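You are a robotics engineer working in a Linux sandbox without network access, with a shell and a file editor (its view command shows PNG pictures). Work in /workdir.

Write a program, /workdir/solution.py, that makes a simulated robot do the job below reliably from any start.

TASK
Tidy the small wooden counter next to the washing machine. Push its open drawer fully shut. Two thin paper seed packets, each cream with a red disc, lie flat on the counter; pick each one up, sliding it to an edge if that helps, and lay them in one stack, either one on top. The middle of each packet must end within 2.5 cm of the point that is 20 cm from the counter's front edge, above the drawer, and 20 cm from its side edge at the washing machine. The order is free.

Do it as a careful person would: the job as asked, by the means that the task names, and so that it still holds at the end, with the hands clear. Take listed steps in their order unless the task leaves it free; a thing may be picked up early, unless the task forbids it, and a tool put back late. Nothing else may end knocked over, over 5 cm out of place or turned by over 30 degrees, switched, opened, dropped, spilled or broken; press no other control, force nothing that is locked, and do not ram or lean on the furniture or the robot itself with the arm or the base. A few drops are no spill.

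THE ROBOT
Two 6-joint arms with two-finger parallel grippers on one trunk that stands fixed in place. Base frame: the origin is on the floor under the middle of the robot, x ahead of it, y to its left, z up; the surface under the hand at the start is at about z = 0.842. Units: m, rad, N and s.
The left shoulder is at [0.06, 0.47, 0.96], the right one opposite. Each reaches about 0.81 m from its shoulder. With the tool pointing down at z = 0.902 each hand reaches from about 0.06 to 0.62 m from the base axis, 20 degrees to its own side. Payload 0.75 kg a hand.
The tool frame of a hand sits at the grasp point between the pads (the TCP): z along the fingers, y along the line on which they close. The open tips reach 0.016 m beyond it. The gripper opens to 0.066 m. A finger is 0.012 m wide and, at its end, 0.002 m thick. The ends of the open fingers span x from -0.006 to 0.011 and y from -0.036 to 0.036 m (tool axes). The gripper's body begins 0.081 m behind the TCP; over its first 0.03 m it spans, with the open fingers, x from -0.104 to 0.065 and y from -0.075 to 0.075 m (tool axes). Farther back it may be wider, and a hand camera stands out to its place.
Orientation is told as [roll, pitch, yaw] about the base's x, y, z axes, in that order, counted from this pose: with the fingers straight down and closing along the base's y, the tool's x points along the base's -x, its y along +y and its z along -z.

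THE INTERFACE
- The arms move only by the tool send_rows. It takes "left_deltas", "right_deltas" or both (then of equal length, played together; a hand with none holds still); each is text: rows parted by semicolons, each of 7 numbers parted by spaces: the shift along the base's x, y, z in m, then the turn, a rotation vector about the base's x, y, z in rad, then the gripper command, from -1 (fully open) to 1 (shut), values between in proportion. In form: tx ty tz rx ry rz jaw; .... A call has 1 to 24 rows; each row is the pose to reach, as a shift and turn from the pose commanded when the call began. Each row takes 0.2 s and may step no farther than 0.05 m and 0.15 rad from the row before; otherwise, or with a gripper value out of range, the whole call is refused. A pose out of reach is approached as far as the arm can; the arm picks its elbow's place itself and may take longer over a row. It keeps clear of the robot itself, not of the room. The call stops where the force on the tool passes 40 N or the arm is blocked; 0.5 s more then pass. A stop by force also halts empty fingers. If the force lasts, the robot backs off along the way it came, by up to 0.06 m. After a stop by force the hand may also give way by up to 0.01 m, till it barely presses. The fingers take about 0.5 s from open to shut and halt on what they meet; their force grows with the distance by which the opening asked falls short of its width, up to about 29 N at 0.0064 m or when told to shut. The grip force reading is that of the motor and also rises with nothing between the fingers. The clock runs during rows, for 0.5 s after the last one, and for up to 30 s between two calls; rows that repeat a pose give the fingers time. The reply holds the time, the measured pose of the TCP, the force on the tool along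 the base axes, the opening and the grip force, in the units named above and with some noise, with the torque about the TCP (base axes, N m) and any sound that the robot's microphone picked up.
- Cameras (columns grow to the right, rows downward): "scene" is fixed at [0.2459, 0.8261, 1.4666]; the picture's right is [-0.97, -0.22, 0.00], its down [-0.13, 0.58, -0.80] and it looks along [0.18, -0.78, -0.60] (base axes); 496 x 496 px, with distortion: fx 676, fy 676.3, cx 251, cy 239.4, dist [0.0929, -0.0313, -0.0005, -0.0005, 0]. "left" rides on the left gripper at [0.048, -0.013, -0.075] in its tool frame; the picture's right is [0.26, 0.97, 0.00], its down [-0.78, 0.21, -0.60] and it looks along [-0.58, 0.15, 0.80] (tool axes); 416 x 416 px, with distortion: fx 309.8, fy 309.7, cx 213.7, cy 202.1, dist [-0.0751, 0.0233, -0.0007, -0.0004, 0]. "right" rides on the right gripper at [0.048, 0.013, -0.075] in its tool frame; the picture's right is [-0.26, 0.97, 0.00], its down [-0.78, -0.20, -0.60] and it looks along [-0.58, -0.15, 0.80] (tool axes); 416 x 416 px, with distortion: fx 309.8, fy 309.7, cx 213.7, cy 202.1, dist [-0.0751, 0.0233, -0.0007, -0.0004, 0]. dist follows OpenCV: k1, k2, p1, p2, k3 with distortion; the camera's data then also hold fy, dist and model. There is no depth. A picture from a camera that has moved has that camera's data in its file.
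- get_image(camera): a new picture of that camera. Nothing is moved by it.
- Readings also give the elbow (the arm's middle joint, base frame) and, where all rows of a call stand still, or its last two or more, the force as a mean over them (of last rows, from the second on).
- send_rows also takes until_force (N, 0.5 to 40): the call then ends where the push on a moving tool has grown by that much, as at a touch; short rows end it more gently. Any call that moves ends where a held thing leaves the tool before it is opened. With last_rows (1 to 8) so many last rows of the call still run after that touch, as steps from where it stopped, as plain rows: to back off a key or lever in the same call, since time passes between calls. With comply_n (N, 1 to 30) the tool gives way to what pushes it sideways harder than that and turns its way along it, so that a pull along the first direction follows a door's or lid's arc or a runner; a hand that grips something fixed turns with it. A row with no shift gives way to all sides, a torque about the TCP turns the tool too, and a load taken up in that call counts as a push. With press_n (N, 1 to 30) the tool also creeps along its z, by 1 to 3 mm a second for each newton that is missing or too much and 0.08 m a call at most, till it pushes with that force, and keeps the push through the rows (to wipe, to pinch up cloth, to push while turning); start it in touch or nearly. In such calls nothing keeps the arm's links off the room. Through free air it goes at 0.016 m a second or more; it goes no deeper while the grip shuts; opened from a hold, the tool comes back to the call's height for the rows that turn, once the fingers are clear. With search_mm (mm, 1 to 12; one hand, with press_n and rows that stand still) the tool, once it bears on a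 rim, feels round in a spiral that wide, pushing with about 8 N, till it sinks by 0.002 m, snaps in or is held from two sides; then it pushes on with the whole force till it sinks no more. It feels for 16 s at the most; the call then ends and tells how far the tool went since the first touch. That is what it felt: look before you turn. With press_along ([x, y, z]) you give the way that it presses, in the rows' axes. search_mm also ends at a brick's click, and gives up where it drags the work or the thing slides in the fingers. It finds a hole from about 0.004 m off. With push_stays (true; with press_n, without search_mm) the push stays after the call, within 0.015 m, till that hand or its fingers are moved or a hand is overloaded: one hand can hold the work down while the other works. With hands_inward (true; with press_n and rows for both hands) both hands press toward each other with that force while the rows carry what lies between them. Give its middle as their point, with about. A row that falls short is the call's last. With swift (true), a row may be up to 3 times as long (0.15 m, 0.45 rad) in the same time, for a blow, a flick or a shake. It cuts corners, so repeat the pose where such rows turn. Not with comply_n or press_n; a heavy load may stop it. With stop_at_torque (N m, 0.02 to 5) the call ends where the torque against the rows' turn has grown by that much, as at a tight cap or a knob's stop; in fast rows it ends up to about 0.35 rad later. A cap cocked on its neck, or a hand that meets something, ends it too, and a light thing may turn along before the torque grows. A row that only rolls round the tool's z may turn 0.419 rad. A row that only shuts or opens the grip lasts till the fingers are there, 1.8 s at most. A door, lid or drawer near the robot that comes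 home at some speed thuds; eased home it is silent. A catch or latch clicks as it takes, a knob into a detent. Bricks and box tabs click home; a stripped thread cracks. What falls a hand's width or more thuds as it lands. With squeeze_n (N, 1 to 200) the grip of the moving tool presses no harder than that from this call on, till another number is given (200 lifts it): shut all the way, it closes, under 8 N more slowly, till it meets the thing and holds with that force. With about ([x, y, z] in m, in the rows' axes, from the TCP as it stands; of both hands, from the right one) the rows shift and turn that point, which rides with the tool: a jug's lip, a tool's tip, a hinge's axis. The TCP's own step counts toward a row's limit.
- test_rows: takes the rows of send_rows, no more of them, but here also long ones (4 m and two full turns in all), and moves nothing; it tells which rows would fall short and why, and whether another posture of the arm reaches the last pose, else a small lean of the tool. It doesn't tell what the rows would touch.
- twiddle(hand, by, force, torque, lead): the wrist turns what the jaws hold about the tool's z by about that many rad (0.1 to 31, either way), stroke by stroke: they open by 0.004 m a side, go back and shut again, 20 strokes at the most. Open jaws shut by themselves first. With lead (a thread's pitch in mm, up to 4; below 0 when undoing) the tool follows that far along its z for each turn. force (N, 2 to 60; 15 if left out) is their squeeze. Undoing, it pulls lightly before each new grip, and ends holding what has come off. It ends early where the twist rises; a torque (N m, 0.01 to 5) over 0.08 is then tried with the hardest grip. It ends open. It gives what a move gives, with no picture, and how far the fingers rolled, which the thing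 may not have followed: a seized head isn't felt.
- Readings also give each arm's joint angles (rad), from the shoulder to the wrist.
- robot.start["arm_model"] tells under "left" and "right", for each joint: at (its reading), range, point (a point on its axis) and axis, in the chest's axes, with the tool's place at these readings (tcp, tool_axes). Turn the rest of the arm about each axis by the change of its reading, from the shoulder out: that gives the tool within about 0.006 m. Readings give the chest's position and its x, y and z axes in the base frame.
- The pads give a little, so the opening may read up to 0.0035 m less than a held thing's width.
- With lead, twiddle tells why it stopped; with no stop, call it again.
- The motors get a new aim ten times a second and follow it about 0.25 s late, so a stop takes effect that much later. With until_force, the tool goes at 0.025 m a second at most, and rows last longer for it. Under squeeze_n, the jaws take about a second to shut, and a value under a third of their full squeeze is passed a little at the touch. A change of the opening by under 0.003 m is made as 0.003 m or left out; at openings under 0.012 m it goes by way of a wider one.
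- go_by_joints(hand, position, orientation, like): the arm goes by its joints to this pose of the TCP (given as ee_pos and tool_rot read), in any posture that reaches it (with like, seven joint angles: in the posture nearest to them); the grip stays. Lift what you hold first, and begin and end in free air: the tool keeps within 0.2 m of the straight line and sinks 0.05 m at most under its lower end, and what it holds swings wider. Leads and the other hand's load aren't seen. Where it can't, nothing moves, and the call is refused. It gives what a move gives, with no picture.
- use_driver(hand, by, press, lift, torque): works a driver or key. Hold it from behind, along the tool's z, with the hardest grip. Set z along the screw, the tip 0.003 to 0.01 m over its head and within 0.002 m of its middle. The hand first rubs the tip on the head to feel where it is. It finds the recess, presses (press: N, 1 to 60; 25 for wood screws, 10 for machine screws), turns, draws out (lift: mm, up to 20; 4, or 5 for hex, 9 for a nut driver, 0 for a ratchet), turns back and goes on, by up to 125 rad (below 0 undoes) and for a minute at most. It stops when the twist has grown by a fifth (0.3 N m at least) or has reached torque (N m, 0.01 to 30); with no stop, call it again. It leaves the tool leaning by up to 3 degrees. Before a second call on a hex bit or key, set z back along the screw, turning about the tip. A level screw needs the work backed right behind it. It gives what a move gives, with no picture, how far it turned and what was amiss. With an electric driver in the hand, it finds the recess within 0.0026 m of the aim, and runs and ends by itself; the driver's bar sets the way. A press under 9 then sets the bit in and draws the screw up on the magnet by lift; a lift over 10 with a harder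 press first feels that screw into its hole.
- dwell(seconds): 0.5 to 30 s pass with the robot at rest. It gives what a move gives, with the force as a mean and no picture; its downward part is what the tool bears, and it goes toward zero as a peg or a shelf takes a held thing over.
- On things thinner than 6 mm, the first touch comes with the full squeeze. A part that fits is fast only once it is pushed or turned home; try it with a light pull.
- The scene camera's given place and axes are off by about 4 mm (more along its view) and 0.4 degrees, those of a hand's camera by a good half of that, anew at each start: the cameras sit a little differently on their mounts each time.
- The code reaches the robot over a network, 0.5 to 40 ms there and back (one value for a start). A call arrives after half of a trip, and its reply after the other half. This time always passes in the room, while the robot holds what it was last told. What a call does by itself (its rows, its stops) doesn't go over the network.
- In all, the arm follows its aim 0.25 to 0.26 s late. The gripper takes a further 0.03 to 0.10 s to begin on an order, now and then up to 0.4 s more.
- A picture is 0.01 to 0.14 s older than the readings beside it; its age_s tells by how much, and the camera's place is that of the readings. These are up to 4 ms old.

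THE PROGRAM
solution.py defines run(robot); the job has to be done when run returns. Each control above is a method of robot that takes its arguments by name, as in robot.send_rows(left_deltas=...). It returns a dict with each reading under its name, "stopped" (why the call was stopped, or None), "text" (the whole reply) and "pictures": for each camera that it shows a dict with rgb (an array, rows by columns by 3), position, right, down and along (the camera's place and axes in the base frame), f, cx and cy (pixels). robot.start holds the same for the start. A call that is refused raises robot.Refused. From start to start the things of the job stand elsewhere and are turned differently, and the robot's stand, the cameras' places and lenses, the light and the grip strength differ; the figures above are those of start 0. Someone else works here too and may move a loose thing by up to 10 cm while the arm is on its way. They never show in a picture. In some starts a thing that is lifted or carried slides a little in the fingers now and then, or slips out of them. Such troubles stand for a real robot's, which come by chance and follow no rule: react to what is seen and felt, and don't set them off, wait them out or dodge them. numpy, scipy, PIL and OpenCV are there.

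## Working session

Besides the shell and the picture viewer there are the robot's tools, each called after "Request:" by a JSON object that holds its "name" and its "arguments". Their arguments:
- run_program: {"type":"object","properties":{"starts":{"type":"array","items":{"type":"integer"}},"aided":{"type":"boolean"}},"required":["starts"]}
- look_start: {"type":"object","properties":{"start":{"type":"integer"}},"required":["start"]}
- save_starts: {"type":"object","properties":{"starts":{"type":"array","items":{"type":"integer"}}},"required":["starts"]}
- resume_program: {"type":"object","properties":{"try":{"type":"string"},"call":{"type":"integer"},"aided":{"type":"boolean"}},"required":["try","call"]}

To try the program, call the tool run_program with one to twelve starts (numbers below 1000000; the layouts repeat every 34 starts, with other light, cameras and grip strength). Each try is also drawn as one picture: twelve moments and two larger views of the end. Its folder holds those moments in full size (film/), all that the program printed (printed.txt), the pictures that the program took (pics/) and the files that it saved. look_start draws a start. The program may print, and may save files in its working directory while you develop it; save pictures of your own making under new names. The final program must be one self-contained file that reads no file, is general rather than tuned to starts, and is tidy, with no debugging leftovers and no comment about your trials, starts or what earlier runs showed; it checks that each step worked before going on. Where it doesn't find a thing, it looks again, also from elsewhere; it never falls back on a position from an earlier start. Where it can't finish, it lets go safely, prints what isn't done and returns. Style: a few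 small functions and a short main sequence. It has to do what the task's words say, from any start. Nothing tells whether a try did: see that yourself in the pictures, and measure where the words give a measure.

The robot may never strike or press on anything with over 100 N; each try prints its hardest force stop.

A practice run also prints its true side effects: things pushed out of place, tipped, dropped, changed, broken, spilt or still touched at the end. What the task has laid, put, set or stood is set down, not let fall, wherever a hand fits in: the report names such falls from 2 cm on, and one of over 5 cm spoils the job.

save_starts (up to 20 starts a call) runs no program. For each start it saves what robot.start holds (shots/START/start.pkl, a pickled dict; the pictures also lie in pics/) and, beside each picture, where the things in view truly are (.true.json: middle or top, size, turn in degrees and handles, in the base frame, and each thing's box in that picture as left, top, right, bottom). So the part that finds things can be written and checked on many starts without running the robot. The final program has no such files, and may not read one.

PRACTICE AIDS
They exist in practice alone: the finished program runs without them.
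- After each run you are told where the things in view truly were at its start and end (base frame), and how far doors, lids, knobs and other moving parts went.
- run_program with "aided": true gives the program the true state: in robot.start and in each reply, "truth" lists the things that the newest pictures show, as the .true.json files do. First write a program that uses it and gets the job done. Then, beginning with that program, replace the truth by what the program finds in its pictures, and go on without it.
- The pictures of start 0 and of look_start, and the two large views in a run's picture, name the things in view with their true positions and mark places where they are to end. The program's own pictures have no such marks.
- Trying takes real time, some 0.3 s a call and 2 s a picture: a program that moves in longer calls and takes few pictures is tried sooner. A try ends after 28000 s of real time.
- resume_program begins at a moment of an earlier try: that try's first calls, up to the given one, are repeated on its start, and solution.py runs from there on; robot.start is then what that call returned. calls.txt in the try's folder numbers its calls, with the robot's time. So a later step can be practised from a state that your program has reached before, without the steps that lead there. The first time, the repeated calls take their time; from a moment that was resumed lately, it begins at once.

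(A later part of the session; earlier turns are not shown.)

Request:
{"name": "run_program", "arguments": {"starts": [13,14,15,16,18,19,20,21,22,23,24,25], "aided": true}}

```text
start 13: the program ran to its end; ended at 146 s after 78 calls; force stops 1, the hardest at 40 N; side effects: none; picture: runs/017_start13/film.png
truly, at the start (base frame, m): soap cupboard drawer middle [0.47, -0.02, 0.735], slid to 0.12 (shut 0.0, open 0.336); seed packet middle [0.53, 0.23, 0.856], its own corners [[0.575, 0.199, 0.855], [0.575, 0.259, 0.855], [0.486, 0.261, 0.855], [0.485, 0.201, 0.855]], 100% lying open; folding top top [0.65, -0.02, 0.855], turned -90.0 degrees; seed packet middle [0.52, -0.01, 0.856], its own corners [[0.563, -0.042, 0.855], [0.567, 0.017, 0.855], [0.477, 0.023, 0.855], [0.473, -0.037, 0.855]], 100% lying open; laundry soap bar middle [0.371, -0.059, 0.724], turned -94.0 degrees; laundry soap bar middle [0.37, -0.155, 0.724], turned -86.0 degrees; laundry soap bar middle [0.369, 0.037, 0.724], turned -86.0 degrees; laundry soap bar middle [0.371, 0.231, 0.724], turned -88.0 degrees; laundry soap bar middle [0.371, 0.133, 0.724], turned -87.0 degrees; washing machine start button middle [0.334, 0.395, 0.76], slid to -0.0 (shut 0.0, open 0.002)
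truly, at the end (base frame, m): soap cupboard drawer middle [0.59, -0.02, 0.735], slid to -0.0 (shut 0.0, open 0.336); seed packet middle [0.62, 0.126, 0.856], its own corners [[0.667, 0.101, 0.855], [0.662, 0.161, 0.855], [0.572, 0.152, 0.855], [0.578, 0.092, 0.855]], 100% lying open; folding top top [0.65, -0.02, 0.855], turned -90.0 degrees; seed packet middle [0.615, 0.13, 0.856], its own corners [[0.662, 0.104, 0.856], [0.657, 0.164, 0.855], [0.567, 0.156, 0.855], [0.572, 0.097, 0.855]], 100% lying open; washing machine start button middle [0.334, 0.395, 0.76], slid to -0.0 (shut 0.0, open 0.002)
truly, parts that move: soap cupboard drawer slides from 0 (shut) to 336 (open) mm: 120 at the start, -0 to 120 on the way, -0 at the end; washing machine start button slides from 0 (shut) to 2 (open) mm: -0 at the start, -0 to -0 on the way, -0 at the end; washing machine power button slides from 0 (shut) to 2 (open) mm: -0 at the start, -0 to -0 on the way, -0 at the end; soap cupboard left door turns from 0 (shut) to 92 (open) degrees: 0 at the start, 0 to 0 on the way, 0 at the end; third peg jaw turns from 0 (shut) to 9 (open) degrees: -0 at the start, -0 to -0 on the way, -0 at the end; sixth peg jaw turns from 0 (shut) to 9 (open) degrees: -0 at the start, -0 to -0 on the way, -0 at the end; ninth peg jaw turns from 0 (shut) to 9 (open) degrees: -0 at the start, -0 to -0 on the way, -0 at the end; fourth peg jaw turns from 0 (shut) to 9 (open) degrees: -0 at the start, -0 to -0 on the way, -0 at the end

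start 14: the program ran to its end; ended at 148 s after 81 calls; force stops 1, the hardest at 51 N; side effects: none; picture: runs/017_start14/film.png
truly, at the start (base frame, m): soap cupboard drawer middle [0.47, -0.02, 0.735], slid to 0.12 (shut 0.0, open 0.336); seed packet middle [0.53, 0.23, 0.856], its own corners [[0.575, 0.199, 0.855], [0.576, 0.259, 0.855], [0.486, 0.261, 0.855], [0.485, 0.201, 0.855]], 100% lying open; folding top top [0.65, -0.02, 0.855], turned -90.0 degrees; seed packet middle [0.52, -0.01, 0.856], its own corners [[0.563, -0.042, 0.855], [0.567, 0.017, 0.855], [0.477, 0.022, 0.855], [0.473, -0.037, 0.855]], 100% lying open; second peg jaw middle [0.484, -0.218, 0.869], turned to -0.0 degrees (shut 0.0, open 9.0); wooden clothes peg middle [0.484, -0.216, 0.862], turned -110.0 degrees; third peg jaw middle [0.516, -0.197, 0.869], turned to -0.0 degrees (shut 0.0, open 9.0); blue clothes peg middle [0.516, -0.199, 0.862], turned 79.0 degrees; laundry soap bar middle [0.371, 0.133, 0.724], turned -88.0 degrees; laundry soap bar middle [0.371, 0.231, 0.724], turned -88.0 degrees; laundry soap bar middle [0.371, -0.059, 0.724], turned -94.0 degrees; laundry soap bar middle [0.369, 0.037, 0.724], turned -86.0 degrees; seventh peg jaw middle [0.523, -0.25, 0.869], turned to -0.0 degrees (shut 0.0, open 9.0); wooden clothes peg middle [0.522, -0.252, 0.862], turned 57.0 degrees; laundry soap bar middle [0.37, -0.155, 0.724], turned -86.0 degrees; sixth peg jaw middle [0.558, -0.21, 0.869], turned to -0.0 degrees (shut 0.0, open 9.0)
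truly, at the end (base frame, m): soap cupboard drawer middle [0.59, -0.02, 0.735], slid to -0.0 (shut 0.0, open 0.336); seed packet middle [0.623, 0.123, 0.856], its own corners [[0.668, 0.093, 0.855], [0.668, 0.153, 0.855], [0.578, 0.153, 0.855], [0.578, 0.093, 0.855]], 100% lying open; folding top top [0.65, -0.02, 0.855], turned -90.0 degrees; seed packet middle [0.618, 0.125, 0.856], its own corners [[0.664, 0.095, 0.856], [0.663, 0.155, 0.855], [0.573, 0.154, 0.855], [0.574, 0.094, 0.855]], 100% lying open; second peg jaw middle [0.484, -0.218, 0.869], turned to -0.0 degrees (shut 0.0, open 9.0); wooden clothes peg middle [0.484, -0.216, 0.862], turned -110.0 degrees; third peg jaw middle [0.516, -0.197, 0.869], turned to -0.0 degrees (shut 0.0, open 9.0); seventh peg jaw middle [0.523, -0.25, 0.869], turned to -0.0 degrees (shut 0.0, open 9.0); wooden clothes peg middle [0.522, -0.252, 0.862], turned 57.0 degrees; sixth peg jaw middle [0.558, -0.21, 0.869], turned to -0.0 degrees (shut 0.0, open 9.0); red clothes peg middle [0.558, -0.213, 0.862], turned 104.0 degrees; peg basket middle [0.563, -0.23, 0.88], turned -87.0 degrees; fifth peg jaw middle [0.563, -0.271, 0.869], turned to -0.0 degrees (shut 0.0, open 9.0); yellow clothes peg middle [0.565, -0.272, 0.862], turned 164.0 degrees; ninth peg jaw middle [0.575, -0.207, 0.869], turned to -0.0 degrees (shut 0.0, open 9.0); wooden clothes peg middle [0.575, -0.205, 0.862], turned -77.0 degrees
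truly, parts that move: soap cupboard drawer slides from 0 (shut) to 336 (open) mm: 120 at the start, -0 to 120 on the way, -0 at the end; second peg jaw turns from 0 (shut) to 9 (open) degrees: -0 at the start, -0 to -0 on the way, -0 at the end; third peg jaw turns from 0 (shut) to 9 (open) degrees: -0 at the start, -0 to -0 on the way, -0 at the end; seventh peg jaw turns from 0 (shut) to 9 (open) degrees: -0 at the start, -0 to -0 on the way, -0 at the end; sixth peg jaw turns from 0 (shut) to 9 (open) degrees: -0 at the start, -0 to -0 on the way, -0 at the end; washing machine start button slides from 0 (shut) to 2 (open) mm: -0 at the start, -0 to -0 on the way, -0 at the end; fifth peg jaw turns from 0 (shut) to 9 (open) degrees: -0 at the start, -0 to -0 on the way, -0 at the end; fourth peg jaw turns from 0 (shut) to 9 (open) degrees: -0 at the start, -0 to -0 on the way, -0 at the end

start 15: the program ran to its end; ended at 163 s after 92 calls; force stops 1, the hardest at 49 N; side effects: none; picture: runs/017_start15/film.png
truly, at the start (base frame, m): soap cupboard drawer middle [0.52, -0.02, 0.735], slid to 0.12 (shut 0.0, open 0.336); seed packet middle [0.58, 0.23, 0.856], its own corners [[0.625, 0.199, 0.855], [0.625, 0.259, 0.855], [0.536, 0.261, 0.855], [0.535, 0.201, 0.855]], 100% lying open; folding top top [0.7, -0.02, 0.855], turned -90.0 degrees; seed packet middle [0.57, -0.01, 0.856], its own corners [[0.613, -0.042, 0.855], [0.617, 0.017, 0.855], [0.527, 0.023, 0.855], [0.523, -0.037, 0.855]], 100% lying open; second peg jaw middle [0.49, -0.218, 0.869], turned to -0.0 degrees (shut 0.0, open 9.0); wooden clothes peg middle [0.49, -0.216, 0.862], turned -110.0 degrees; third peg jaw middle [0.522, -0.197, 0.869], turned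 to -0.0 degrees (shut 0.0, open 9.0); blue clothes peg middle [0.522, -0.199, 0.862], turned 79.0 degrees; seventh peg jaw middle [0.529, -0.25, 0.869], turned to -0.0 degrees (shut 0.0, open 9.0); wooden clothes peg middle [0.528, -0.252, 0.862], turned 57.0 degrees; sixth peg jaw middle [0.564, -0.21, 0.869], turned to -0.0 degrees (shut 0.0, open 9.0); red clothes peg middle [0.564, -0.212, 0.862], turned 104.0 degrees; peg basket middle [0.569, -0.23, 0.88], turned -87.0 degrees; ninth peg jaw middle [0.581, -0.207, 0.869], turned to -0.0 degrees (shut 0.0, open 9.0); laundry soap bar middle [0.42, -0.155, 0.724], turned -86.0 degrees; wooden clothes peg middle [0.581, -0.205, 0.862], turned -77.0 degrees
truly, at the end (base frame, m): soap cupboard drawer middle [0.64, -0.02, 0.735], slid to -0.0 (shut 0.0, open 0.336); seed packet middle [0.672, 0.121, 0.856], its own corners [[0.718, 0.094, 0.855], [0.715, 0.154, 0.855], [0.625, 0.149, 0.855], [0.628, 0.089, 0.855]], 100% lying open; folding top top [0.7, -0.02, 0.855], turned -90.0 degrees; seed packet middle [0.668, 0.126, 0.856], its own corners [[0.714, 0.098, 0.856], [0.711, 0.158, 0.855], [0.621, 0.153, 0.855], [0.624, 0.093, 0.855]], 100% lying open; second peg jaw middle [0.49, -0.218, 0.869], turned to -0.0 degrees (shut 0.0, open 9.0); wooden clothes peg middle [0.49, -0.216, 0.862], turned -110.0 degrees; third peg jaw middle [0.522, -0.197, 0.869], turned to -0.0 degrees (shut 0.0, open 9.0); seventh peg jaw middle [0.529, -0.25, 0.869], turned to -0.0 degrees (shut 0.0, open 9.0); sixth peg jaw middle [0.564, -0.21, 0.869], turned to -0.0 degrees (shut 0.0, open 9.0); red clothes peg middle [0.564, -0.212, 0.862], turned 104.0 degrees; peg basket middle [0.569, -0.23, 0.88], turned -87.0 degrees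; fifth peg jaw middle [0.569, -0.271, 0.869], turned to -0.0 degrees (shut 0.0, open 9.0); yellow clothes peg middle [0.571, -0.272, 0.862], turned 164.0 degrees; ninth peg jaw middle [0.581, -0.207, 0.869], turned to -0.0 degrees (shut 0.0, open 9.0); wooden clothes peg middle [0.581, -0.205, 0.862], turned -77.0 degrees; first peg jaw middle [0.614, -0.247, 0.869], turned to -0.0 degrees (shut 0.0, open 9.0)
truly, parts that move: soap cupboard drawer slides from 0 (shut) to 336 (open) mm: 120 at the start, -0 to 120 on the way, -0 at the end; second peg jaw turns from 0 (shut) to 9 (open) degrees: -0 at the start, -0 to -0 on the way, -0 at the end; third peg jaw turns from 0 (shut) to 9 (open) degrees: -0 at the start, -0 to -0 on the way, -0 at the end; seventh peg jaw turns from 0 (shut) to 9 (open) degrees: -0 at the start, -0 to -0 on the way, -0 at the end; sixth peg jaw turns from 0 (shut) to 9 (open) degrees: -0 at the start, -0 to -0 on the way, -0 at the end; ninth peg jaw turns from 0 (shut) to 9 (open) degrees: -0 at the start, -0 to -0 on the way, -0 at the end; washing machine start button slides from 0 (shut) to 2 (open) mm: -0 at the start, -0 to -0 on the way, -0 at the end; washing machine power button slides from 0 (shut) to 2 (open) mm: -0 at the start, -0 to -0 on the way, -0 at the end

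start 16: the program ran to its end; ended at 171 s after 96 calls; force stops 1, the hardest at 50 N; side effects: none; picture: runs/017_start16/film.png
truly, at the start (base frame, m): soap cupboard drawer middle [0.47, -0.02, 0.735], slid to 0.12 (shut 0.0, open 0.336); seed packet middle [0.53, 0.23, 0.856], its own corners [[0.575, 0.199, 0.855], [0.576, 0.259, 0.855], [0.486, 0.261, 0.855], [0.485, 0.201, 0.855]], 100% lying open; folding top top [0.65, -0.02, 0.855], turned -90.0 degrees; seed packet middle [0.52, -0.01, 0.856], its own corners [[0.563, -0.042, 0.855], [0.567, 0.017, 0.855], [0.477, 0.022, 0.855], [0.473, -0.037, 0.855]], 100% lying open; laundry soap bar middle [0.371, 0.133, 0.724], turned -88.0 degrees; laundry soap bar middle [0.369, 0.037, 0.724], turned -86.0 degrees; laundry soap bar middle [0.371, 0.231, 0.724], turned -88.0 degrees; laundry soap bar middle [0.371, -0.059, 0.724], turned -94.0 degrees; laundry soap bar middle [0.37, -0.155, 0.724], turned -86.0 degrees; second peg jaw middle [0.61, -0.218, 0.869], turned to -0.0 degrees (shut 0.0, open 9.0); wooden clothes peg middle [0.61, -0.216, 0.862], turned -110.0 degrees; third peg jaw middle [0.642, -0.197, 0.869], turned to -0.0 degrees (shut 0.0, open 9.0); blue clothes peg middle [0.642, -0.199, 0.862], turned 79.0 degrees; seventh peg jaw middle [0.649, -0.25, 0.869], turned to -0.0 degrees (shut 0.0, open 9.0); wooden clothes peg middle [0.648, -0.252, 0.862], turned 57.0 degrees
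truly, at the end (base frame, m): soap cupboard drawer middle [0.59, -0.02, 0.735], slid to 0.0 (shut 0.0, open 0.336); seed packet middle [0.62, 0.12, 0.856], its own corners [[0.665, 0.09, 0.855], [0.665, 0.15, 0.855], [0.575, 0.151, 0.855], [0.575, 0.091, 0.855]], 100% lying open; folding top top [0.65, -0.02, 0.855], turned -90.0 degrees; seed packet middle [0.617, 0.125, 0.856], its own corners [[0.662, 0.095, 0.856], [0.661, 0.155, 0.855], [0.572, 0.154, 0.855], [0.572, 0.094, 0.855]], 100% lying open; second peg jaw middle [0.61, -0.218, 0.869], turned to -0.0 degrees (shut 0.0, open 9.0); wooden clothes peg middle [0.61, -0.216, 0.862], turned -110.0 degrees; third peg jaw middle [0.642, -0.197, 0.869], turned to -0.0 degrees (shut 0.0, open 9.0); blue clothes peg middle [0.642, -0.199, 0.862], turned 79.0 degrees; seventh peg jaw middle [0.649, -0.25, 0.869], turned to -0.0 degrees (shut 0.0, open 9.0); wooden clothes peg middle [0.648, -0.252, 0.862], turned 57.0 degrees
truly, parts that move: soap cupboard drawer slides from 0 (shut) to 336 (open) mm: 120 at the start, -0 to 120 on the way, 0 at the end; second peg jaw turns from 0 (shut) to 9 (open) degrees: -0 at the start, -0 to -0 on the way, -0 at the end; third peg jaw turns from 0 (shut) to 9 (open) degrees: -0 at the start, -0 to -0 on the way, -0 at the end; seventh peg jaw turns from 0 (shut) to 9 (open) degrees: -0 at the start, -0 to -0 on the way, -0 at the end; soap cupboard left door turns from 0 (shut) to 92 (open) degrees: 0 at the start, 0 to 0 on the way, 0 at the end; sixth peg jaw turns from 0 (shut) to 9 (open) degrees: -0 at the start, -0 to -0 on the way, -0 at the end; ninth peg jaw turns from 0 (shut) to 9 (open) degrees: -0 at the start, -0 to -0 on the way, -0 at the end

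start 18: the program ran to its end; ended at 144 s after 78 calls; force stops 1, the hardest at 49 N; side effects: none; picture: runs/017_start18/film.png
truly, at the start (base frame, m): soap cupboard drawer middle [0.52, 0.03, 0.735], slid to 0.12 (shut 0.0, open 0.336); seed packet middle [0.58, 0.28, 0.856], its own corners [[0.625, 0.249, 0.855], [0.625, 0.309, 0.855], [0.536, 0.311, 0.855], [0.535, 0.251, 0.855]], 100% lying open; folding top top [0.7, 0.03, 0.855], turned -90.0 degrees; seed packet middle [0.57, 0.04, 0.856], its own corners [[0.613, 0.008, 0.855], [0.617, 0.067, 0.855], [0.527, 0.073, 0.855], [0.523, 0.013, 0.855]], 100% lying open; second peg jaw middle [0.521, -0.168, 0.869], turned to -0.0 degrees (shut 0.0, open 9.0); wooden clothes peg middle [0.521, -0.166, 0.862], turned -110.0 degrees; third peg jaw middle [0.553, -0.147, 0.869], turned to -0.0 degrees (shut 0.0, open 9.0); blue clothes peg middle [0.553, -0.149, 0.862], turned 79.0 degrees; seventh peg jaw middle [0.56, -0.2, 0.869], turned to -0.0 degrees (shut 0.0, open 9.0); wooden clothes peg middle [0.559, -0.202, 0.862], turned 57.0 degrees; sixth peg jaw middle [0.595, -0.16, 0.869], turned to -0.0 degrees (shut 0.0, open 9.0); laundry soap bar middle [0.42, -0.105, 0.724], turned -86.0 degrees; red clothes peg middle [0.595, -0.162, 0.862], turned 104.0 degrees; peg basket middle [0.6, -0.18, 0.88], turned -87.0 degrees; laundry soap bar middle [0.421, -0.009, 0.724], turned -94.0 degrees; ninth peg jaw middle [0.612, -0.157, 0.869], turned to -0.0 degrees (shut 0.0, open 9.0)
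truly, at the end (base frame, m): soap cupboard drawer middle [0.64, 0.03, 0.735], slid to -0.0 (shut 0.0, open 0.336); seed packet middle [0.673, 0.174, 0.856], its own corners [[0.717, 0.143, 0.855], [0.718, 0.203, 0.855], [0.628, 0.205, 0.855], [0.627, 0.145, 0.855]], 100% lying open; folding top top [0.7, 0.03, 0.855], turned -90.0 degrees; seed packet middle [0.667, 0.174, 0.856], its own corners [[0.712, 0.145, 0.856], [0.712, 0.204, 0.856], [0.622, 0.204, 0.855], [0.622, 0.144, 0.855]], 100% lying open; second peg jaw middle [0.521, -0.168, 0.869], turned to -0.0 degrees (shut 0.0, open 9.0); wooden clothes peg middle [0.521, -0.166, 0.862], turned -110.0 degrees; third peg jaw middle [0.553, -0.147, 0.869], turned to -0.0 degrees (shut 0.0, open 9.0); seventh peg jaw middle [0.56, -0.2, 0.869], turned to -0.0 degrees (shut 0.0, open 9.0); blue clothes peg middle [0.553, -0.149, 0.862], turned 79.0 degrees; wooden clothes peg middle [0.559, -0.202, 0.862], turned 57.0 degrees; washing machine start button middle [0.384, 0.445, 0.76], slid to -0.0 (shut 0.0, open 0.002); sixth peg jaw middle [0.595, -0.16, 0.869], turned to -0.0 degrees (shut 0.0, open 9.0); fifth peg jaw middle [0.6, -0.221, 0.869], turned to -0.0 degrees (shut 0.0, open 9.0); peg basket middle [0.6, -0.18, 0.88], turned -87.0 degrees; yellow clothes peg middle [0.602, -0.222, 0.862], turned 164.0 degrees; ninth peg jaw middle [0.612, -0.157, 0.869], turned to -0.0 degrees (shut 0.0, open 9.0)
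truly, parts that move: soap cupboard drawer slides from 0 (shut) to 336 (open) mm: 120 at the start, -0 to 120 on the way, -0 at the end; second peg jaw turns from 0 (shut) to 9 (open) degrees: -0 at the start, -0 to -0 on the way, -0 at the end; third peg jaw turns from 0 (shut) to 9 (open) degrees: -0 at the start, -0 to -0 on the way, -0 at the end; seventh peg jaw turns from 0 (shut) to 9 (open) degrees: -0 at the start, -0 to -0 on the way, -0 at the end; sixth peg jaw turns from 0 (shut) to 9 (open) degrees: -0 at the start, -0 to -0 on the way, -0 at the end; ninth peg jaw turns from 0 (shut) to 9 (open) degrees: -0 at the start, -0 to -0 on the way, -0 at the end; fifth peg jaw turns from 0 (shut) to 9 (open) degrees: -0 at the start, -0 to -0 on the way, -0 at the end; washing machine start button slides from 0 (shut) to 2 (open) mm: -0 at the start, -0 to -0 on the way, -0 at the end

start 19: the program ran to its end; ended at 145 s after 79 calls; force stops 1, the hardest at 40 N; side effects: none; picture: runs/017_start19/film.png
truly, at the start (base frame, m): soap cupboard drawer middle [0.47, -0.02, 0.735], slid to 0.12 (shut 0.0, open 0.336); seed packet middle [0.53, 0.23, 0.856], its own corners [[0.575, 0.199, 0.855], [0.575, 0.259, 0.855], [0.486, 0.261, 0.855], [0.485, 0.201, 0.855]], 100% lying open; folding top top [0.65, -0.02, 0.855], turned -90.0 degrees; seed packet middle [0.52, -0.01, 0.856], its own corners [[0.563, -0.042, 0.855], [0.567, 0.017, 0.855], [0.477, 0.023, 0.855], [0.473, -0.037, 0.855]], 100% lying open; second peg jaw middle [0.433, -0.218, 0.869], turned to -0.0 degrees (shut 0.0, open 9.0); wooden clothes peg middle [0.433, -0.216, 0.862], turned -110.0 degrees; third peg jaw middle [0.465, -0.197, 0.869], turned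 to -0.0 degrees (shut 0.0, open 9.0); blue clothes peg middle [0.465, -0.199, 0.862], turned 79.0 degrees; sixth peg jaw middle [0.507, -0.21, 0.869], turned to -0.0 degrees (shut 0.0, open 9.0); seventh peg jaw middle [0.472, -0.25, 0.869], turned to -0.0 degrees (shut 0.0, open 9.0); red clothes peg middle [0.507, -0.212, 0.862], turned 104.0 degrees; wooden clothes peg middle [0.471, -0.252, 0.862], turned 57.0 degrees; ninth peg jaw middle [0.524, -0.207, 0.869], turned to -0.0 degrees (shut 0.0, open 9.0); peg basket middle [0.512, -0.23, 0.88], turned -87.0 degrees; wooden clothes peg middle [0.524, -0.205, 0.862], turned -77.0 degrees; fifth peg jaw middle [0.512, -0.271, 0.869], turned to -0.0 degrees (shut 0.0, open 9.0)
truly, at the end (base frame, m): soap cupboard drawer middle [0.59, -0.02, 0.735], slid to -0.0 (shut 0.0, open 0.336); seed packet middle [0.624, 0.126, 0.856], its own corners [[0.673, 0.103, 0.855], [0.664, 0.162, 0.855], [0.575, 0.15, 0.855], [0.584, 0.09, 0.855]], 100% lying open; folding top top [0.65, -0.02, 0.855], turned -90.0 degrees; seed packet middle [0.62, 0.126, 0.856], its own corners [[0.667, 0.1, 0.855], [0.662, 0.16, 0.856], [0.572, 0.153, 0.856], [0.577, 0.093, 0.855]], 100% lying open; second peg jaw middle [0.433, -0.218, 0.869], turned to -0.0 degrees (shut 0.0, open 9.0); third peg jaw middle [0.465, -0.197, 0.869], turned to -0.0 degrees (shut 0.0, open 9.0); seventh peg jaw middle [0.472, -0.25, 0.869], turned to -0.0 degrees (shut 0.0, open 9.0); wooden clothes peg middle [0.471, -0.252, 0.862], turned 57.0 degrees; sixth peg jaw middle [0.507, -0.21, 0.869], turned to -0.0 degrees (shut 0.0, open 9.0); peg basket middle [0.512, -0.23, 0.88], turned -87.0 degrees; fifth peg jaw middle [0.512, -0.271, 0.869], turned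 to -0.0 degrees (shut 0.0, open 9.0); ninth peg jaw middle [0.524, -0.207, 0.869], turned to -0.0 degrees (shut 0.0, open 9.0); yellow clothes peg middle [0.514, -0.272, 0.862], turned 164.0 degrees; first peg jaw middle [0.557, -0.247, 0.869], turned to -0.0 degrees (shut 0.0, open 9.0); red clothes peg middle [0.558, -0.249, 0.862], turned 109.0 degrees; fourth peg jaw middle [0.567, -0.201, 0.869], turned to -0.0 degrees (shut 0.0, open 9.0)
truly, parts that move: soap cupboard drawer slides from 0 (shut) to 336 (open) mm: 120 at the start, -0 to 120 on the way, -0 at the end; second peg jaw turns from 0 (shut) to 9 (open) degrees: -0 at the start, -0 to -0 on the way, -0 at the end; third peg jaw turns from 0 (shut) to 9 (open) degrees: -0 at the start, -0 to -0 on the way, -0 at the end; sixth peg jaw turns from 0 (shut) to 9 (open) degrees: -0 at the start, -0 to -0 on the way, -0 at the end; seventh peg jaw turns from 0 (shut) to 9 (open) degrees: -0 at the start, -0 to -0 on the way, -0 at the end; ninth peg jaw turns from 0 (shut) to 9 (open) degrees: -0 at the start, -0 to -0 on the way, -0 at the end; fifth peg jaw turns from 0 (shut) to 9 (open) degrees: -0 at the start, -0 to -0 on the way, -0 at the end; washing machine start button slides from 0 (shut) to 2 (open) mm: -0 at the start, -0 to -0 on the way, -0 at the end

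start 20: the program ran to its end; ended at 147 s after 79 calls; force stops 1, the hardest at 40 N; side effects: none; picture: runs/017_start20/film.png
truly, at the start (base frame, m): soap cupboard drawer middle [0.47, -0.02, 0.735], slid to 0.12 (shut 0.0, open 0.336); seed packet middle [0.53, 0.23, 0.856], its own corners [[0.575, 0.199, 0.855], [0.575, 0.259, 0.855], [0.486, 0.261, 0.855], [0.485, 0.201, 0.855]], 100% lying open; folding top top [0.65, -0.02, 0.855], turned -90.0 degrees; seed packet middle [0.52, -0.01, 0.856], its own corners [[0.563, -0.042, 0.855], [0.567, 0.017, 0.855], [0.477, 0.023, 0.855], [0.473, -0.037, 0.855]], 100% lying open; laundry soap bar middle [0.37, -0.155, 0.724], turned -86.0 degrees; laundry soap bar middle [0.371, -0.059, 0.724], turned -94.0 degrees; second peg jaw middle [0.593, -0.218, 0.869], turned to -0.0 degrees (shut 0.0, open 9.0); wooden clothes peg middle [0.593, -0.216, 0.862], turned -110.0 degrees; laundry soap bar middle [0.369, 0.037, 0.724], turned -86.0 degrees; third peg jaw middle [0.625, -0.197, 0.869], turned to -0.0 degrees (shut 0.0, open 9.0); blue clothes peg middle [0.625, -0.199, 0.862], turned 79.0 degrees; seventh peg jaw middle [0.632, -0.25, 0.869], turned to -0.0 degrees (shut 0.0, open 9.0); wooden clothes peg middle [0.631, -0.252, 0.862], turned 57.0 degrees; sixth peg jaw middle [0.667, -0.21, 0.869], turned to -0.0 degrees (shut 0.0, open 9.0); laundry soap bar middle [0.371, 0.133, 0.724], turned -87.0 degrees; red clothes peg middle [0.667, -0.212, 0.862], turned 104.0 degrees
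truly, at the end (base frame, m): soap cupboard drawer middle [0.59, -0.02, 0.735], slid to -0.0 (shut 0.0, open 0.336); seed packet middle [0.618, 0.12, 0.856], its own corners [[0.664, 0.092, 0.855], [0.662, 0.152, 0.855], [0.572, 0.149, 0.855], [0.574, 0.089, 0.855]], 100% lying open; folding top top [0.65, -0.02, 0.855], turned -90.0 degrees; seed packet middle [0.62, 0.12, 0.856], its own corners [[0.665, 0.09, 0.855], [0.665, 0.15, 0.855], [0.575, 0.15, 0.856], [0.575, 0.09, 0.856]], 100% lying open; second peg jaw middle [0.593, -0.218, 0.869], turned to -0.0 degrees (shut 0.0, open 9.0); wooden clothes peg middle [0.593, -0.216, 0.862], turned -110.0 degrees; third peg jaw middle [0.625, -0.197, 0.869], turned to -0.0 degrees (shut 0.0, open 9.0); blue clothes peg middle [0.625, -0.199, 0.862], turned 79.0 degrees; seventh peg jaw middle [0.632, -0.25, 0.869], turned to -0.0 degrees (shut 0.0, open 9.0)
truly, parts that move: soap cupboard drawer slides from 0 (shut) to 336 (open) mm: 120 at the start, -0 to 120 on the way, -0 at the end; second peg jaw turns from 0 (shut) to 9 (open) degrees: -0 at the start, -0 to -0 on the way, -0 at the end; third peg jaw turns from 0 (shut) to 9 (open) degrees: -0 at the start, -0 to -0 on the way, -0 at the end; seventh peg jaw turns from 0 (shut) to 9 (open) degrees: -0 at the start, -0 to -0 on the way, -0 at the end; sixth peg jaw turns from 0 (shut) to 9 (open) degrees: -0 at the start, -0 to -0 on the way, -0 at the end; washing machine start button slides from 0 (shut) to 2 (open) mm: -0 at the start, -0 to -0 on the way, -0 at the end; ninth peg jaw turns from 0 (shut) to 9 (open) degrees: -0 at the start, -0 to -0 on the way, -0 at the end

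start 21: the program ran to its end; ended at 144 s after 78 calls; force stops 1, the hardest at 40 N; side effects: none; picture: runs/017_start21/film.png
truly, at the start (base frame, m): soap cupboard drawer middle [0.47, 0.03, 0.735], slid to 0.12 (shut 0.0, open 0.336); seed packet middle [0.53, 0.28, 0.856], its own corners [[0.575, 0.249, 0.855], [0.575, 0.309, 0.855], [0.486, 0.311, 0.855], [0.485, 0.251, 0.855]], 100% lying open; folding top top [0.65, 0.03, 0.855], turned -90.0 degrees; seed packet middle [0.52, 0.04, 0.856], its own corners [[0.563, 0.008, 0.855], [0.567, 0.067, 0.855], [0.477, 0.073, 0.855], [0.473, 0.013, 0.855]], 100% lying open; second peg jaw middle [0.551, -0.125, 0.869], turned to -0.0 degrees (shut 0.0, open 9.0); laundry soap bar middle [0.371, -0.009, 0.724], turned -94.0 degrees; laundry soap bar middle [0.37, -0.105, 0.724], turned -86.0 degrees; third peg jaw middle [0.583, -0.104, 0.869], turned to -0.0 degrees (shut 0.0, open 9.0); blue clothes peg middle [0.583, -0.106, 0.862], turned 79.0 degrees; laundry soap bar middle [0.371, 0.281, 0.724], turned -88.0 degrees; laundry soap bar middle [0.369, 0.087, 0.724], turned -86.0 degrees; seventh peg jaw middle [0.59, -0.157, 0.869], turned to -0.0 degrees (shut 0.0, open 9.0); laundry soap bar middle [0.371, 0.183, 0.724], turned -87.0 degrees; wooden clothes peg middle [0.589, -0.159, 0.862], turned 57.0 degrees; washing machine start button middle [0.334, 0.445, 0.76], slid to -0.0 (shut 0.0, open 0.002); sixth peg jaw middle [0.625, -0.117, 0.869], turned to -0.0 degrees (shut 0.0, open 9.0)
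truly, at the end (base frame, m): soap cupboard drawer middle [0.59, 0.03, 0.735], slid to -0.0 (shut 0.0, open 0.336); seed packet middle [0.614, 0.172, 0.856], its own corners [[0.659, 0.142, 0.855], [0.659, 0.202, 0.855], [0.569, 0.202, 0.855], [0.569, 0.142, 0.855]], 100% lying open; folding top top [0.65, 0.03, 0.855], turned -90.0 degrees; seed packet middle [0.618, 0.174, 0.856], its own corners [[0.664, 0.145, 0.855], [0.663, 0.205, 0.855], [0.573, 0.203, 0.855], [0.574, 0.144, 0.856]], 100% lying open; second peg jaw middle [0.551, -0.125, 0.869], turned to -0.0 degrees (shut 0.0, open 9.0); seventh peg jaw middle [0.59, -0.157, 0.869], turned to -0.0 degrees (shut 0.0, open 9.0); wooden clothes peg middle [0.589, -0.159, 0.862], turned 57.0 degrees; third peg jaw middle [0.583, -0.104, 0.869], turned to -0.0 degrees (shut 0.0, open 9.0); fifth peg jaw middle [0.63, -0.178, 0.869], turned to -0.0 degrees (shut 0.0, open 9.0); yellow clothes peg middle [0.632, -0.179, 0.862], turned 164.0 degrees; sixth peg jaw middle [0.625, -0.117, 0.869], turned to -0.0 degrees (shut 0.0, open 9.0); peg basket middle [0.63, -0.137, 0.88], turned -87.0 degrees; red clothes peg middle [0.625, -0.119, 0.862], turned 104.0 degrees; ninth peg jaw middle [0.642, -0.114, 0.869], turned to -0.0 degrees (shut 0.0, open 9.0); wooden clothes peg middle [0.642, -0.112, 0.862], turned -77.0 degrees
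truly, parts that move: soap cupboard drawer slides from 0 (shut) to 336 (open) mm: 120 at the start, -0 to 120 on the way, -0 at the end; second peg jaw turns from 0 (shut) to 9 (open) degrees: -0 at the start, -0 to -0 on the way, -0 at the end; third peg jaw turns from 0 (shut) to 9 (open) degrees: -0 at the start, -0 to -0 on the way, -0 at the end; seventh peg jaw turns from 0 (shut) to 9 (open) degrees: -0 at the start, -0 to -0 on the way, -0 at the end; washing machine start button slides from 0 (shut) to 2 (open) mm: -0 at the start, -0 to -0 on the way, -0 at the end; sixth peg jaw turns from 0 (shut) to 9 (open) degrees: -0 at the start, -0 to -0 on the way, -0 at the end; fifth peg jaw turns from 0 (shut) to 9 (open) degrees: -0 at the start, -0 to -0 on the way, -0 at the end; washing machine power button slides from 0 (shut) to 2 (open) mm: -0 at the start, -0 to -0 on the way, -0 at the end

start 22: the program ran to its end; ended at 171 s after 95 calls; force stops 1, the hardest at 50 N; side effects: none; picture: runs/017_start22/film.png
truly, at the start (base frame, m): soap cupboard drawer middle [0.52, 0.03, 0.735], slid to 0.12 (shut 0.0, open 0.336); seed packet middle [0.58, 0.28, 0.856], its own corners [[0.625, 0.249, 0.855], [0.625, 0.309, 0.855], [0.536, 0.311, 0.855], [0.535, 0.251, 0.855]], 100% lying open; folding top top [0.7, 0.03, 0.855], turned -90.0 degrees; seed packet middle [0.57, 0.04, 0.856], its own corners [[0.613, 0.008, 0.855], [0.617, 0.067, 0.855], [0.527, 0.073, 0.855], [0.523, 0.013, 0.855]], 100% lying open; laundry soap bar middle [0.42, -0.105, 0.724], turned -86.0 degrees; laundry soap bar middle [0.421, -0.009, 0.724], turned -94.0 degrees; laundry soap bar middle [0.419, 0.087, 0.724], turned -86.0 degrees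; second peg jaw middle [0.694, -0.168, 0.869], turned to -0.0 degrees (shut 0.0, open 9.0); laundry soap bar middle [0.421, 0.183, 0.724], turned -87.0 degrees; wooden clothes peg middle [0.694, -0.166, 0.862], turned -110.0 degrees; laundry soap bar middle [0.421, 0.281, 0.724], turned -88.0 degrees; third peg jaw middle [0.726, -0.147, 0.869], turned to -0.0 degrees (shut 0.0, open 9.0); blue clothes peg middle [0.726, -0.149, 0.862], turned 79.0 degrees; seventh peg jaw middle [0.733, -0.2, 0.869], turned to -0.0 degrees (shut 0.0, open 9.0); washing machine start button middle [0.384, 0.445, 0.76], slid to -0.0 (shut 0.0, open 0.002); wooden clothes peg middle [0.732, -0.202, 0.862], turned 57.0 degrees
truly, at the end (base frame, m): soap cupboard drawer middle [0.64, 0.03, 0.735], slid to -0.0 (shut 0.0, open 0.336); seed packet middle [0.667, 0.17, 0.856], its own corners [[0.712, 0.14, 0.855], [0.712, 0.2, 0.855], [0.622, 0.2, 0.855], [0.622, 0.14, 0.855]], 100% lying open; folding top top [0.7, 0.03, 0.855], turned -90.0 degrees; seed packet middle [0.663, 0.174, 0.856], its own corners [[0.708, 0.144, 0.856], [0.708, 0.204, 0.855], [0.618, 0.204, 0.855], [0.618, 0.144, 0.855]], 100% lying open
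truly, parts that move: soap cupboard drawer slides from 0 (shut) to 336 (open) mm: 120 at the start, -0 to 120 on the way, -0 at the end; second peg jaw turns from 0 (shut) to 9 (open) degrees: -0 at the start, -0 to -0 on the way, -0 at the end; third peg jaw turns from 0 (shut) to 9 (open) degrees: -0 at the start, -0 to -0 on the way, -0 at the end; seventh peg jaw turns from 0 (shut) to 9 (open) degrees: -0 at the start, -0 to -0 on the way, -0 at the end; washing machine start button slides from 0 (shut) to 2 (open) mm: -0 at the start, -0 to -0 on the way, -0 at the end; washing machine power button slides from 0 (shut) to 2 (open) mm: -0 at the start, -0 to -0 on the way, -0 at the end; soap cupboard left door turns from 0 (shut) to 92 (open) degrees: 0 at the start, 0 to 0 on the way, 0 at the end; sixth peg jaw turns from 0 (shut) to 9 (open) degrees: -0 at the start, -0 to -0 on the way, -0 at the end

start 23: the program ran to its end; ended at 149 s after 79 calls; force stops 1, the hardest at 40 N; side effects: none; picture: runs/017_start23/film.png
truly, at the start (base frame, m): soap cupboard drawer middle [0.47, -0.02, 0.735], slid to 0.12 (shut 0.0, open 0.336); seed packet middle [0.53, 0.23, 0.856], its own corners [[0.575, 0.199, 0.855], [0.576, 0.259, 0.855], [0.486, 0.261, 0.855], [0.485, 0.201, 0.855]], 100% lying open; folding top top [0.65, -0.02, 0.855], turned -90.0 degrees; seed packet middle [0.52, -0.01, 0.856], its own corners [[0.563, -0.042, 0.855], [0.567, 0.017, 0.855], [0.477, 0.022, 0.855], [0.473, -0.037, 0.855]], 100% lying open; laundry soap bar middle [0.371, 0.133, 0.724], turned -88.0 degrees; laundry soap bar middle [0.371, 0.231, 0.724], turned -88.0 degrees; laundry soap bar middle [0.37, -0.155, 0.724], turned -86.0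 degrees; laundry soap bar middle [0.371, -0.059, 0.724], turned -94.0 degrees; laundry soap bar middle [0.369, 0.037, 0.724], turned -86.0 degrees; second peg jaw middle [0.627, -0.218, 0.869], turned to -0.0 degrees (shut 0.0, open 9.0); washing machine start button middle [0.334, 0.395, 0.76], slid to -0.0 (shut 0.0, open 0.002); third peg jaw middle [0.659, -0.197, 0.869], turned to -0.0 degrees (shut 0.0, open 9.0); blue clothes peg middle [0.659, -0.199, 0.862], turned 79.0 degrees; seventh peg jaw middle [0.666, -0.25, 0.869], turned to -0.0 degrees (shut 0.0, open 9.0); wooden clothes peg middle [0.665, -0.252, 0.862], turned 57.0 degrees; sixth peg jaw middle [0.701, -0.21, 0.869], turned to -0.0 degrees (shut 0.0, open 9.0)
truly, at the end (base frame, m): soap cupboard drawer middle [0.59, -0.02, 0.735], slid to -0.0 (shut 0.0, open 0.336); seed packet middle [0.626, 0.119, 0.856], its own corners [[0.674, 0.094, 0.855], [0.668, 0.154, 0.855], [0.578, 0.144, 0.855], [0.585, 0.084, 0.855]], 100% lying open; folding top top [0.65, -0.02, 0.855], turned -90.0 degrees; seed packet middle [0.621, 0.12, 0.856], its own corners [[0.667, 0.092, 0.855], [0.665, 0.152, 0.856], [0.575, 0.148, 0.855], [0.578, 0.089, 0.855]], 100% lying open; second peg jaw middle [0.627, -0.218, 0.869], turned to -0.0 degrees (shut 0.0, open 9.0); third peg jaw middle [0.659, -0.197, 0.869], turned to -0.0 degrees (shut 0.0, open 9.0)
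truly, parts that move: soap cupboard drawer slides from 0 (shut) to 336 (open) mm: 120 at the start, -0 to 120 on the way, -0 at the end; second peg jaw turns from 0 (shut) to 9 (open) degrees: -0 at the start, -0 to -0 on the way, -0 at the end; washing machine start button slides from 0 (shut) to 2 (open) mm: -0 at the start, -0 to -0 on the way, -0 at the end; third peg jaw turns from 0 (shut) to 9 (open) degrees: -0 at the start, -0 to -0 on the way, -0 at the end; seventh peg jaw turns from 0 (shut) to 9 (open) degrees: -0 at the start, -0 to -0 on the way, -0 at the end; sixth peg jaw turns from 0 (shut) to 9 (open) degrees: -0 at the start, -0 to -0 on the way, -0 at the end; ninth peg jaw turns from 0 (shut) to 9 (open) degrees: -0 at the start, -0 to -0 on the way, -0 at the end; fourth peg jaw turns from 0 (shut) to 9 (open) degrees: -0 at the start, -0 to -0 on the way, -0 at the end

start 24: the program ran to its end; ended at 146 s after 80 calls; force stops 1, the hardest at 40 N; side effects: none; picture: runs/017_start24/film.png
truly, at the start (base frame, m): soap cupboard drawer middle [0.47, 0.03, 0.735], slid to 0.12 (shut 0.0, open 0.336); seed packet middle [0.53, 0.28, 0.856], its own corners [[0.575, 0.249, 0.855], [0.576, 0.309, 0.855], [0.486, 0.311, 0.855], [0.485, 0.251, 0.855]], 100% lying open; folding top top [0.65, 0.03, 0.855], turned -90.0 degrees; seed packet middle [0.52, 0.04, 0.856], its own corners [[0.563, 0.008, 0.855], [0.567, 0.067, 0.855], [0.477, 0.072, 0.855], [0.473, 0.013, 0.855]], 100% lying open; laundry soap bar middle [0.371, 0.281, 0.724], turned -88.0 degrees; washing machine start button middle [0.334, 0.445, 0.76], slid to -0.0 (shut 0.0, open 0.002); laundry soap bar middle [0.371, 0.183, 0.724], turned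 -88.0 degrees; laundry soap bar middle [0.37, -0.105, 0.724], turned -86.0 degrees; laundry soap bar middle [0.371, -0.009, 0.724], turned -94.0 degrees; laundry soap bar middle [0.369, 0.087, 0.724], turned -86.0 degrees; washing machine power button middle [0.334, 0.55, 0.76], slid to -0.0 (shut 0.0, open 0.002); second peg jaw middle [0.613, -0.168, 0.869], turned to -0.0 degrees (shut 0.0, open 9.0); wooden clothes peg middle [0.613, -0.166, 0.862], turned -110.0 degrees; third peg jaw middle [0.645, -0.147, 0.869], turned to -0.0 degrees (shut 0.0, open 9.0); blue clothes peg middle [0.645, -0.149, 0.862], turned 79.0 degrees; washing powder glass middle [0.77, 0.5, 0.903], turned -90.0 degrees
truly, at the end (base frame, m): soap cupboard drawer middle [0.59, 0.03, 0.735], slid to -0.0 (shut 0.0, open 0.336); seed packet middle [0.621, 0.177, 0.856], its own corners [[0.666, 0.148, 0.855], [0.665, 0.208, 0.855], [0.575, 0.205, 0.855], [0.576, 0.145, 0.855]], 100% lying open; folding top top [0.65, 0.03, 0.855], turned -90.0 degrees; seed packet middle [0.616, 0.175, 0.856], its own corners [[0.66, 0.144, 0.855], [0.661, 0.204, 0.856], [0.571, 0.205, 0.855], [0.57, 0.145, 0.855]], 100% lying open; washing machine start button middle [0.334, 0.445, 0.76], slid to -0.0 (shut 0.0, open 0.002); second peg jaw middle [0.613, -0.168, 0.869], turned to -0.0 degrees (shut 0.0, open 9.0); wooden clothes peg middle [0.613, -0.166, 0.862], turned -110.0 degrees; washing machine power button middle [0.334, 0.55, 0.76], slid to -0.0 (shut 0.0, open 0.002); third peg jaw middle [0.645, -0.147, 0.869], turned to -0.0 degrees (shut 0.0, open 9.0); blue clothes peg middle [0.645, -0.149, 0.862], turned 79.0 degrees; seventh peg jaw middle [0.652, -0.2, 0.869], turned to -0.0 degrees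 (shut 0.0, open 9.0); wooden clothes peg middle [0.651, -0.202, 0.862], turned 57.0 degrees
truly, parts that move: soap cupboard drawer slides from 0 (shut) to 336 (open) mm: 120 at the start, -0 to 120 on the way, -0 at the end; washing machine start button slides from 0 (shut) to 2 (open) mm: -0 at the start, -0 to -0 on the way, -0 at the end; washing machine power button slides from 0 (shut) to 2 (open) mm: -0 at the start, -0 to -0 on the way, -0 at the end; second peg jaw turns from 0 (shut) to 9 (open) degrees: -0 at the start, -0 to -0 on the way, -0 at the end; third peg jaw turns from 0 (shut) to 9 (open) degrees: -0 at the start, -0 to -0 on the way, -0 at the end; seventh peg jaw turns from 0 (shut) to 9 (open) degrees: -0 at the start, -0 to -0 on the way, -0 at the end; soap cupboard left door turns from 0 (shut) to 92 (open) degrees: 0 at the start, 0 to 0 on the way, 0 at the end; sixth peg jaw turns from 0 (shut) to 9 (open) degrees: -0 at the start, -0 to -0 on the way, -0 at the end

start 25: the program ran to its end; ended at 145 s after 79 calls; force stops 1, the hardest at 40 N; side effects: none; picture: runs/017_start25/film.png
truly, at the start (base frame, m): soap cupboard drawer middle [0.52, 0.03, 0.735], slid to 0.12 (shut 0.0, open 0.336); seed packet middle [0.58, 0.28, 0.856], its own corners [[0.625, 0.249, 0.855], [0.626, 0.309, 0.855], [0.536, 0.311, 0.855], [0.535, 0.251, 0.855]], 100% lying open; folding top top [0.7, 0.03, 0.855], turned -90.0 degrees; seed packet middle [0.57, 0.04, 0.856], its own corners [[0.613, 0.008, 0.855], [0.617, 0.067, 0.855], [0.527, 0.072, 0.855], [0.523, 0.013, 0.855]], 100% lying open; laundry soap bar middle [0.42, -0.105, 0.724], turned -86.0 degrees; laundry soap bar middle [0.421, -0.009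, 0.724], turned -94.0 degrees; second peg jaw middle [0.601, -0.064, 0.869], turned to -0.0 degrees (shut 0.0, open 9.0); wooden clothes peg middle [0.601, -0.062, 0.862], turned -110.0 degrees; laundry soap bar middle [0.419, 0.087, 0.724], turned -86.0 degrees; third peg jaw middle [0.633, -0.043, 0.869], turned to -0.0 degrees (shut 0.0, open 9.0); blue clothes peg middle [0.633, -0.045, 0.862], turned 79.0 degrees; seventh peg jaw middle [0.64, -0.096, 0.869], turned to -0.0 degrees (shut 0.0, open 9.0); wooden clothes peg middle [0.639, -0.098, 0.862], turned 57.0 degrees; laundry soap bar middle [0.421, 0.183, 0.724], turned -88.0 degrees; laundry soap bar middle [0.421, 0.281, 0.724], turned -88.0 degrees; sixth peg jaw middle [0.675, -0.056, 0.869], turned to -0.0 degrees (shut 0.0, open 9.0)
truly, at the end (base frame, m): soap cupboard drawer middle [0.64, 0.03, 0.735], slid to -0.0 (shut 0.0, open 0.336); seed packet middle [0.673, 0.167, 0.856], its own corners [[0.721, 0.143, 0.855], [0.713, 0.203, 0.855], [0.624, 0.191, 0.855], [0.632, 0.131, 0.855]], 100% lying open; folding top top [0.7, 0.03, 0.855], turned -90.0 degrees; seed packet middle [0.667, 0.169, 0.856], its own corners [[0.713, 0.141, 0.855], [0.71, 0.201, 0.856], [0.62, 0.197, 0.855], [0.623, 0.137, 0.855]], 100% lying open; washing machine start button middle [0.384, 0.445, 0.76], slid to -0.0 (shut 0.0, open 0.002); second peg jaw middle [0.601, -0.064, 0.869], turned to -0.0 degrees (shut 0.0, open 9.0); wooden clothes peg middle [0.601, -0.062, 0.862], turned -110.0 degrees; seventh peg jaw middle [0.64, -0.096, 0.869], turned to -0.0 degrees (shut 0.0, open 9.0); wooden clothes peg middle [0.639, -0.098, 0.862], turned 57.0 degrees; washing machine power button middle [0.384, 0.55, 0.76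], slid to -0.0 (shut 0.0, open 0.002); third peg jaw middle [0.633, -0.043, 0.869], turned to -0.0 degrees (shut 0.0, open 9.0); blue clothes peg middle [0.633, -0.045, 0.862], turned 79.0 degrees
truly, parts that move: soap cupboard drawer slides from 0 (shut) to 336 (open) mm: 120 at the start, -0 to 120 on the way, -0 at the end; second peg jaw turns from 0 (shut) to 9 (open) degrees: -0 at the start, -0 to -0 on the way, -0 at the end; third peg jaw turns from 0 (shut) to 9 (open) degrees: -0 at the start, -0 to -0 on the way, -0 at the end; seventh peg jaw turns from 0 (shut) to 9 (open) degrees: -0 at the start, -0 to -0 on the way, -0 at the end; sixth peg jaw turns from 0 (shut) to 9 (open) degrees: -0 at the start, -0 to -0 on the way, -0 at the end; washing machine start button slides from 0 (shut) to 2 (open) mm: -0 at the start, -0 to -0 on the way, -0 at the end; washing machine power button slides from 0 (shut) to 2 (open) mm: -0 at the start, -0 to -0 on the way, -0 at the end; soap cupboard left door turns from 0 (shut) to 92 (open) degrees: 0 at the start, 0 to 0 on the way, 0 at the end
```

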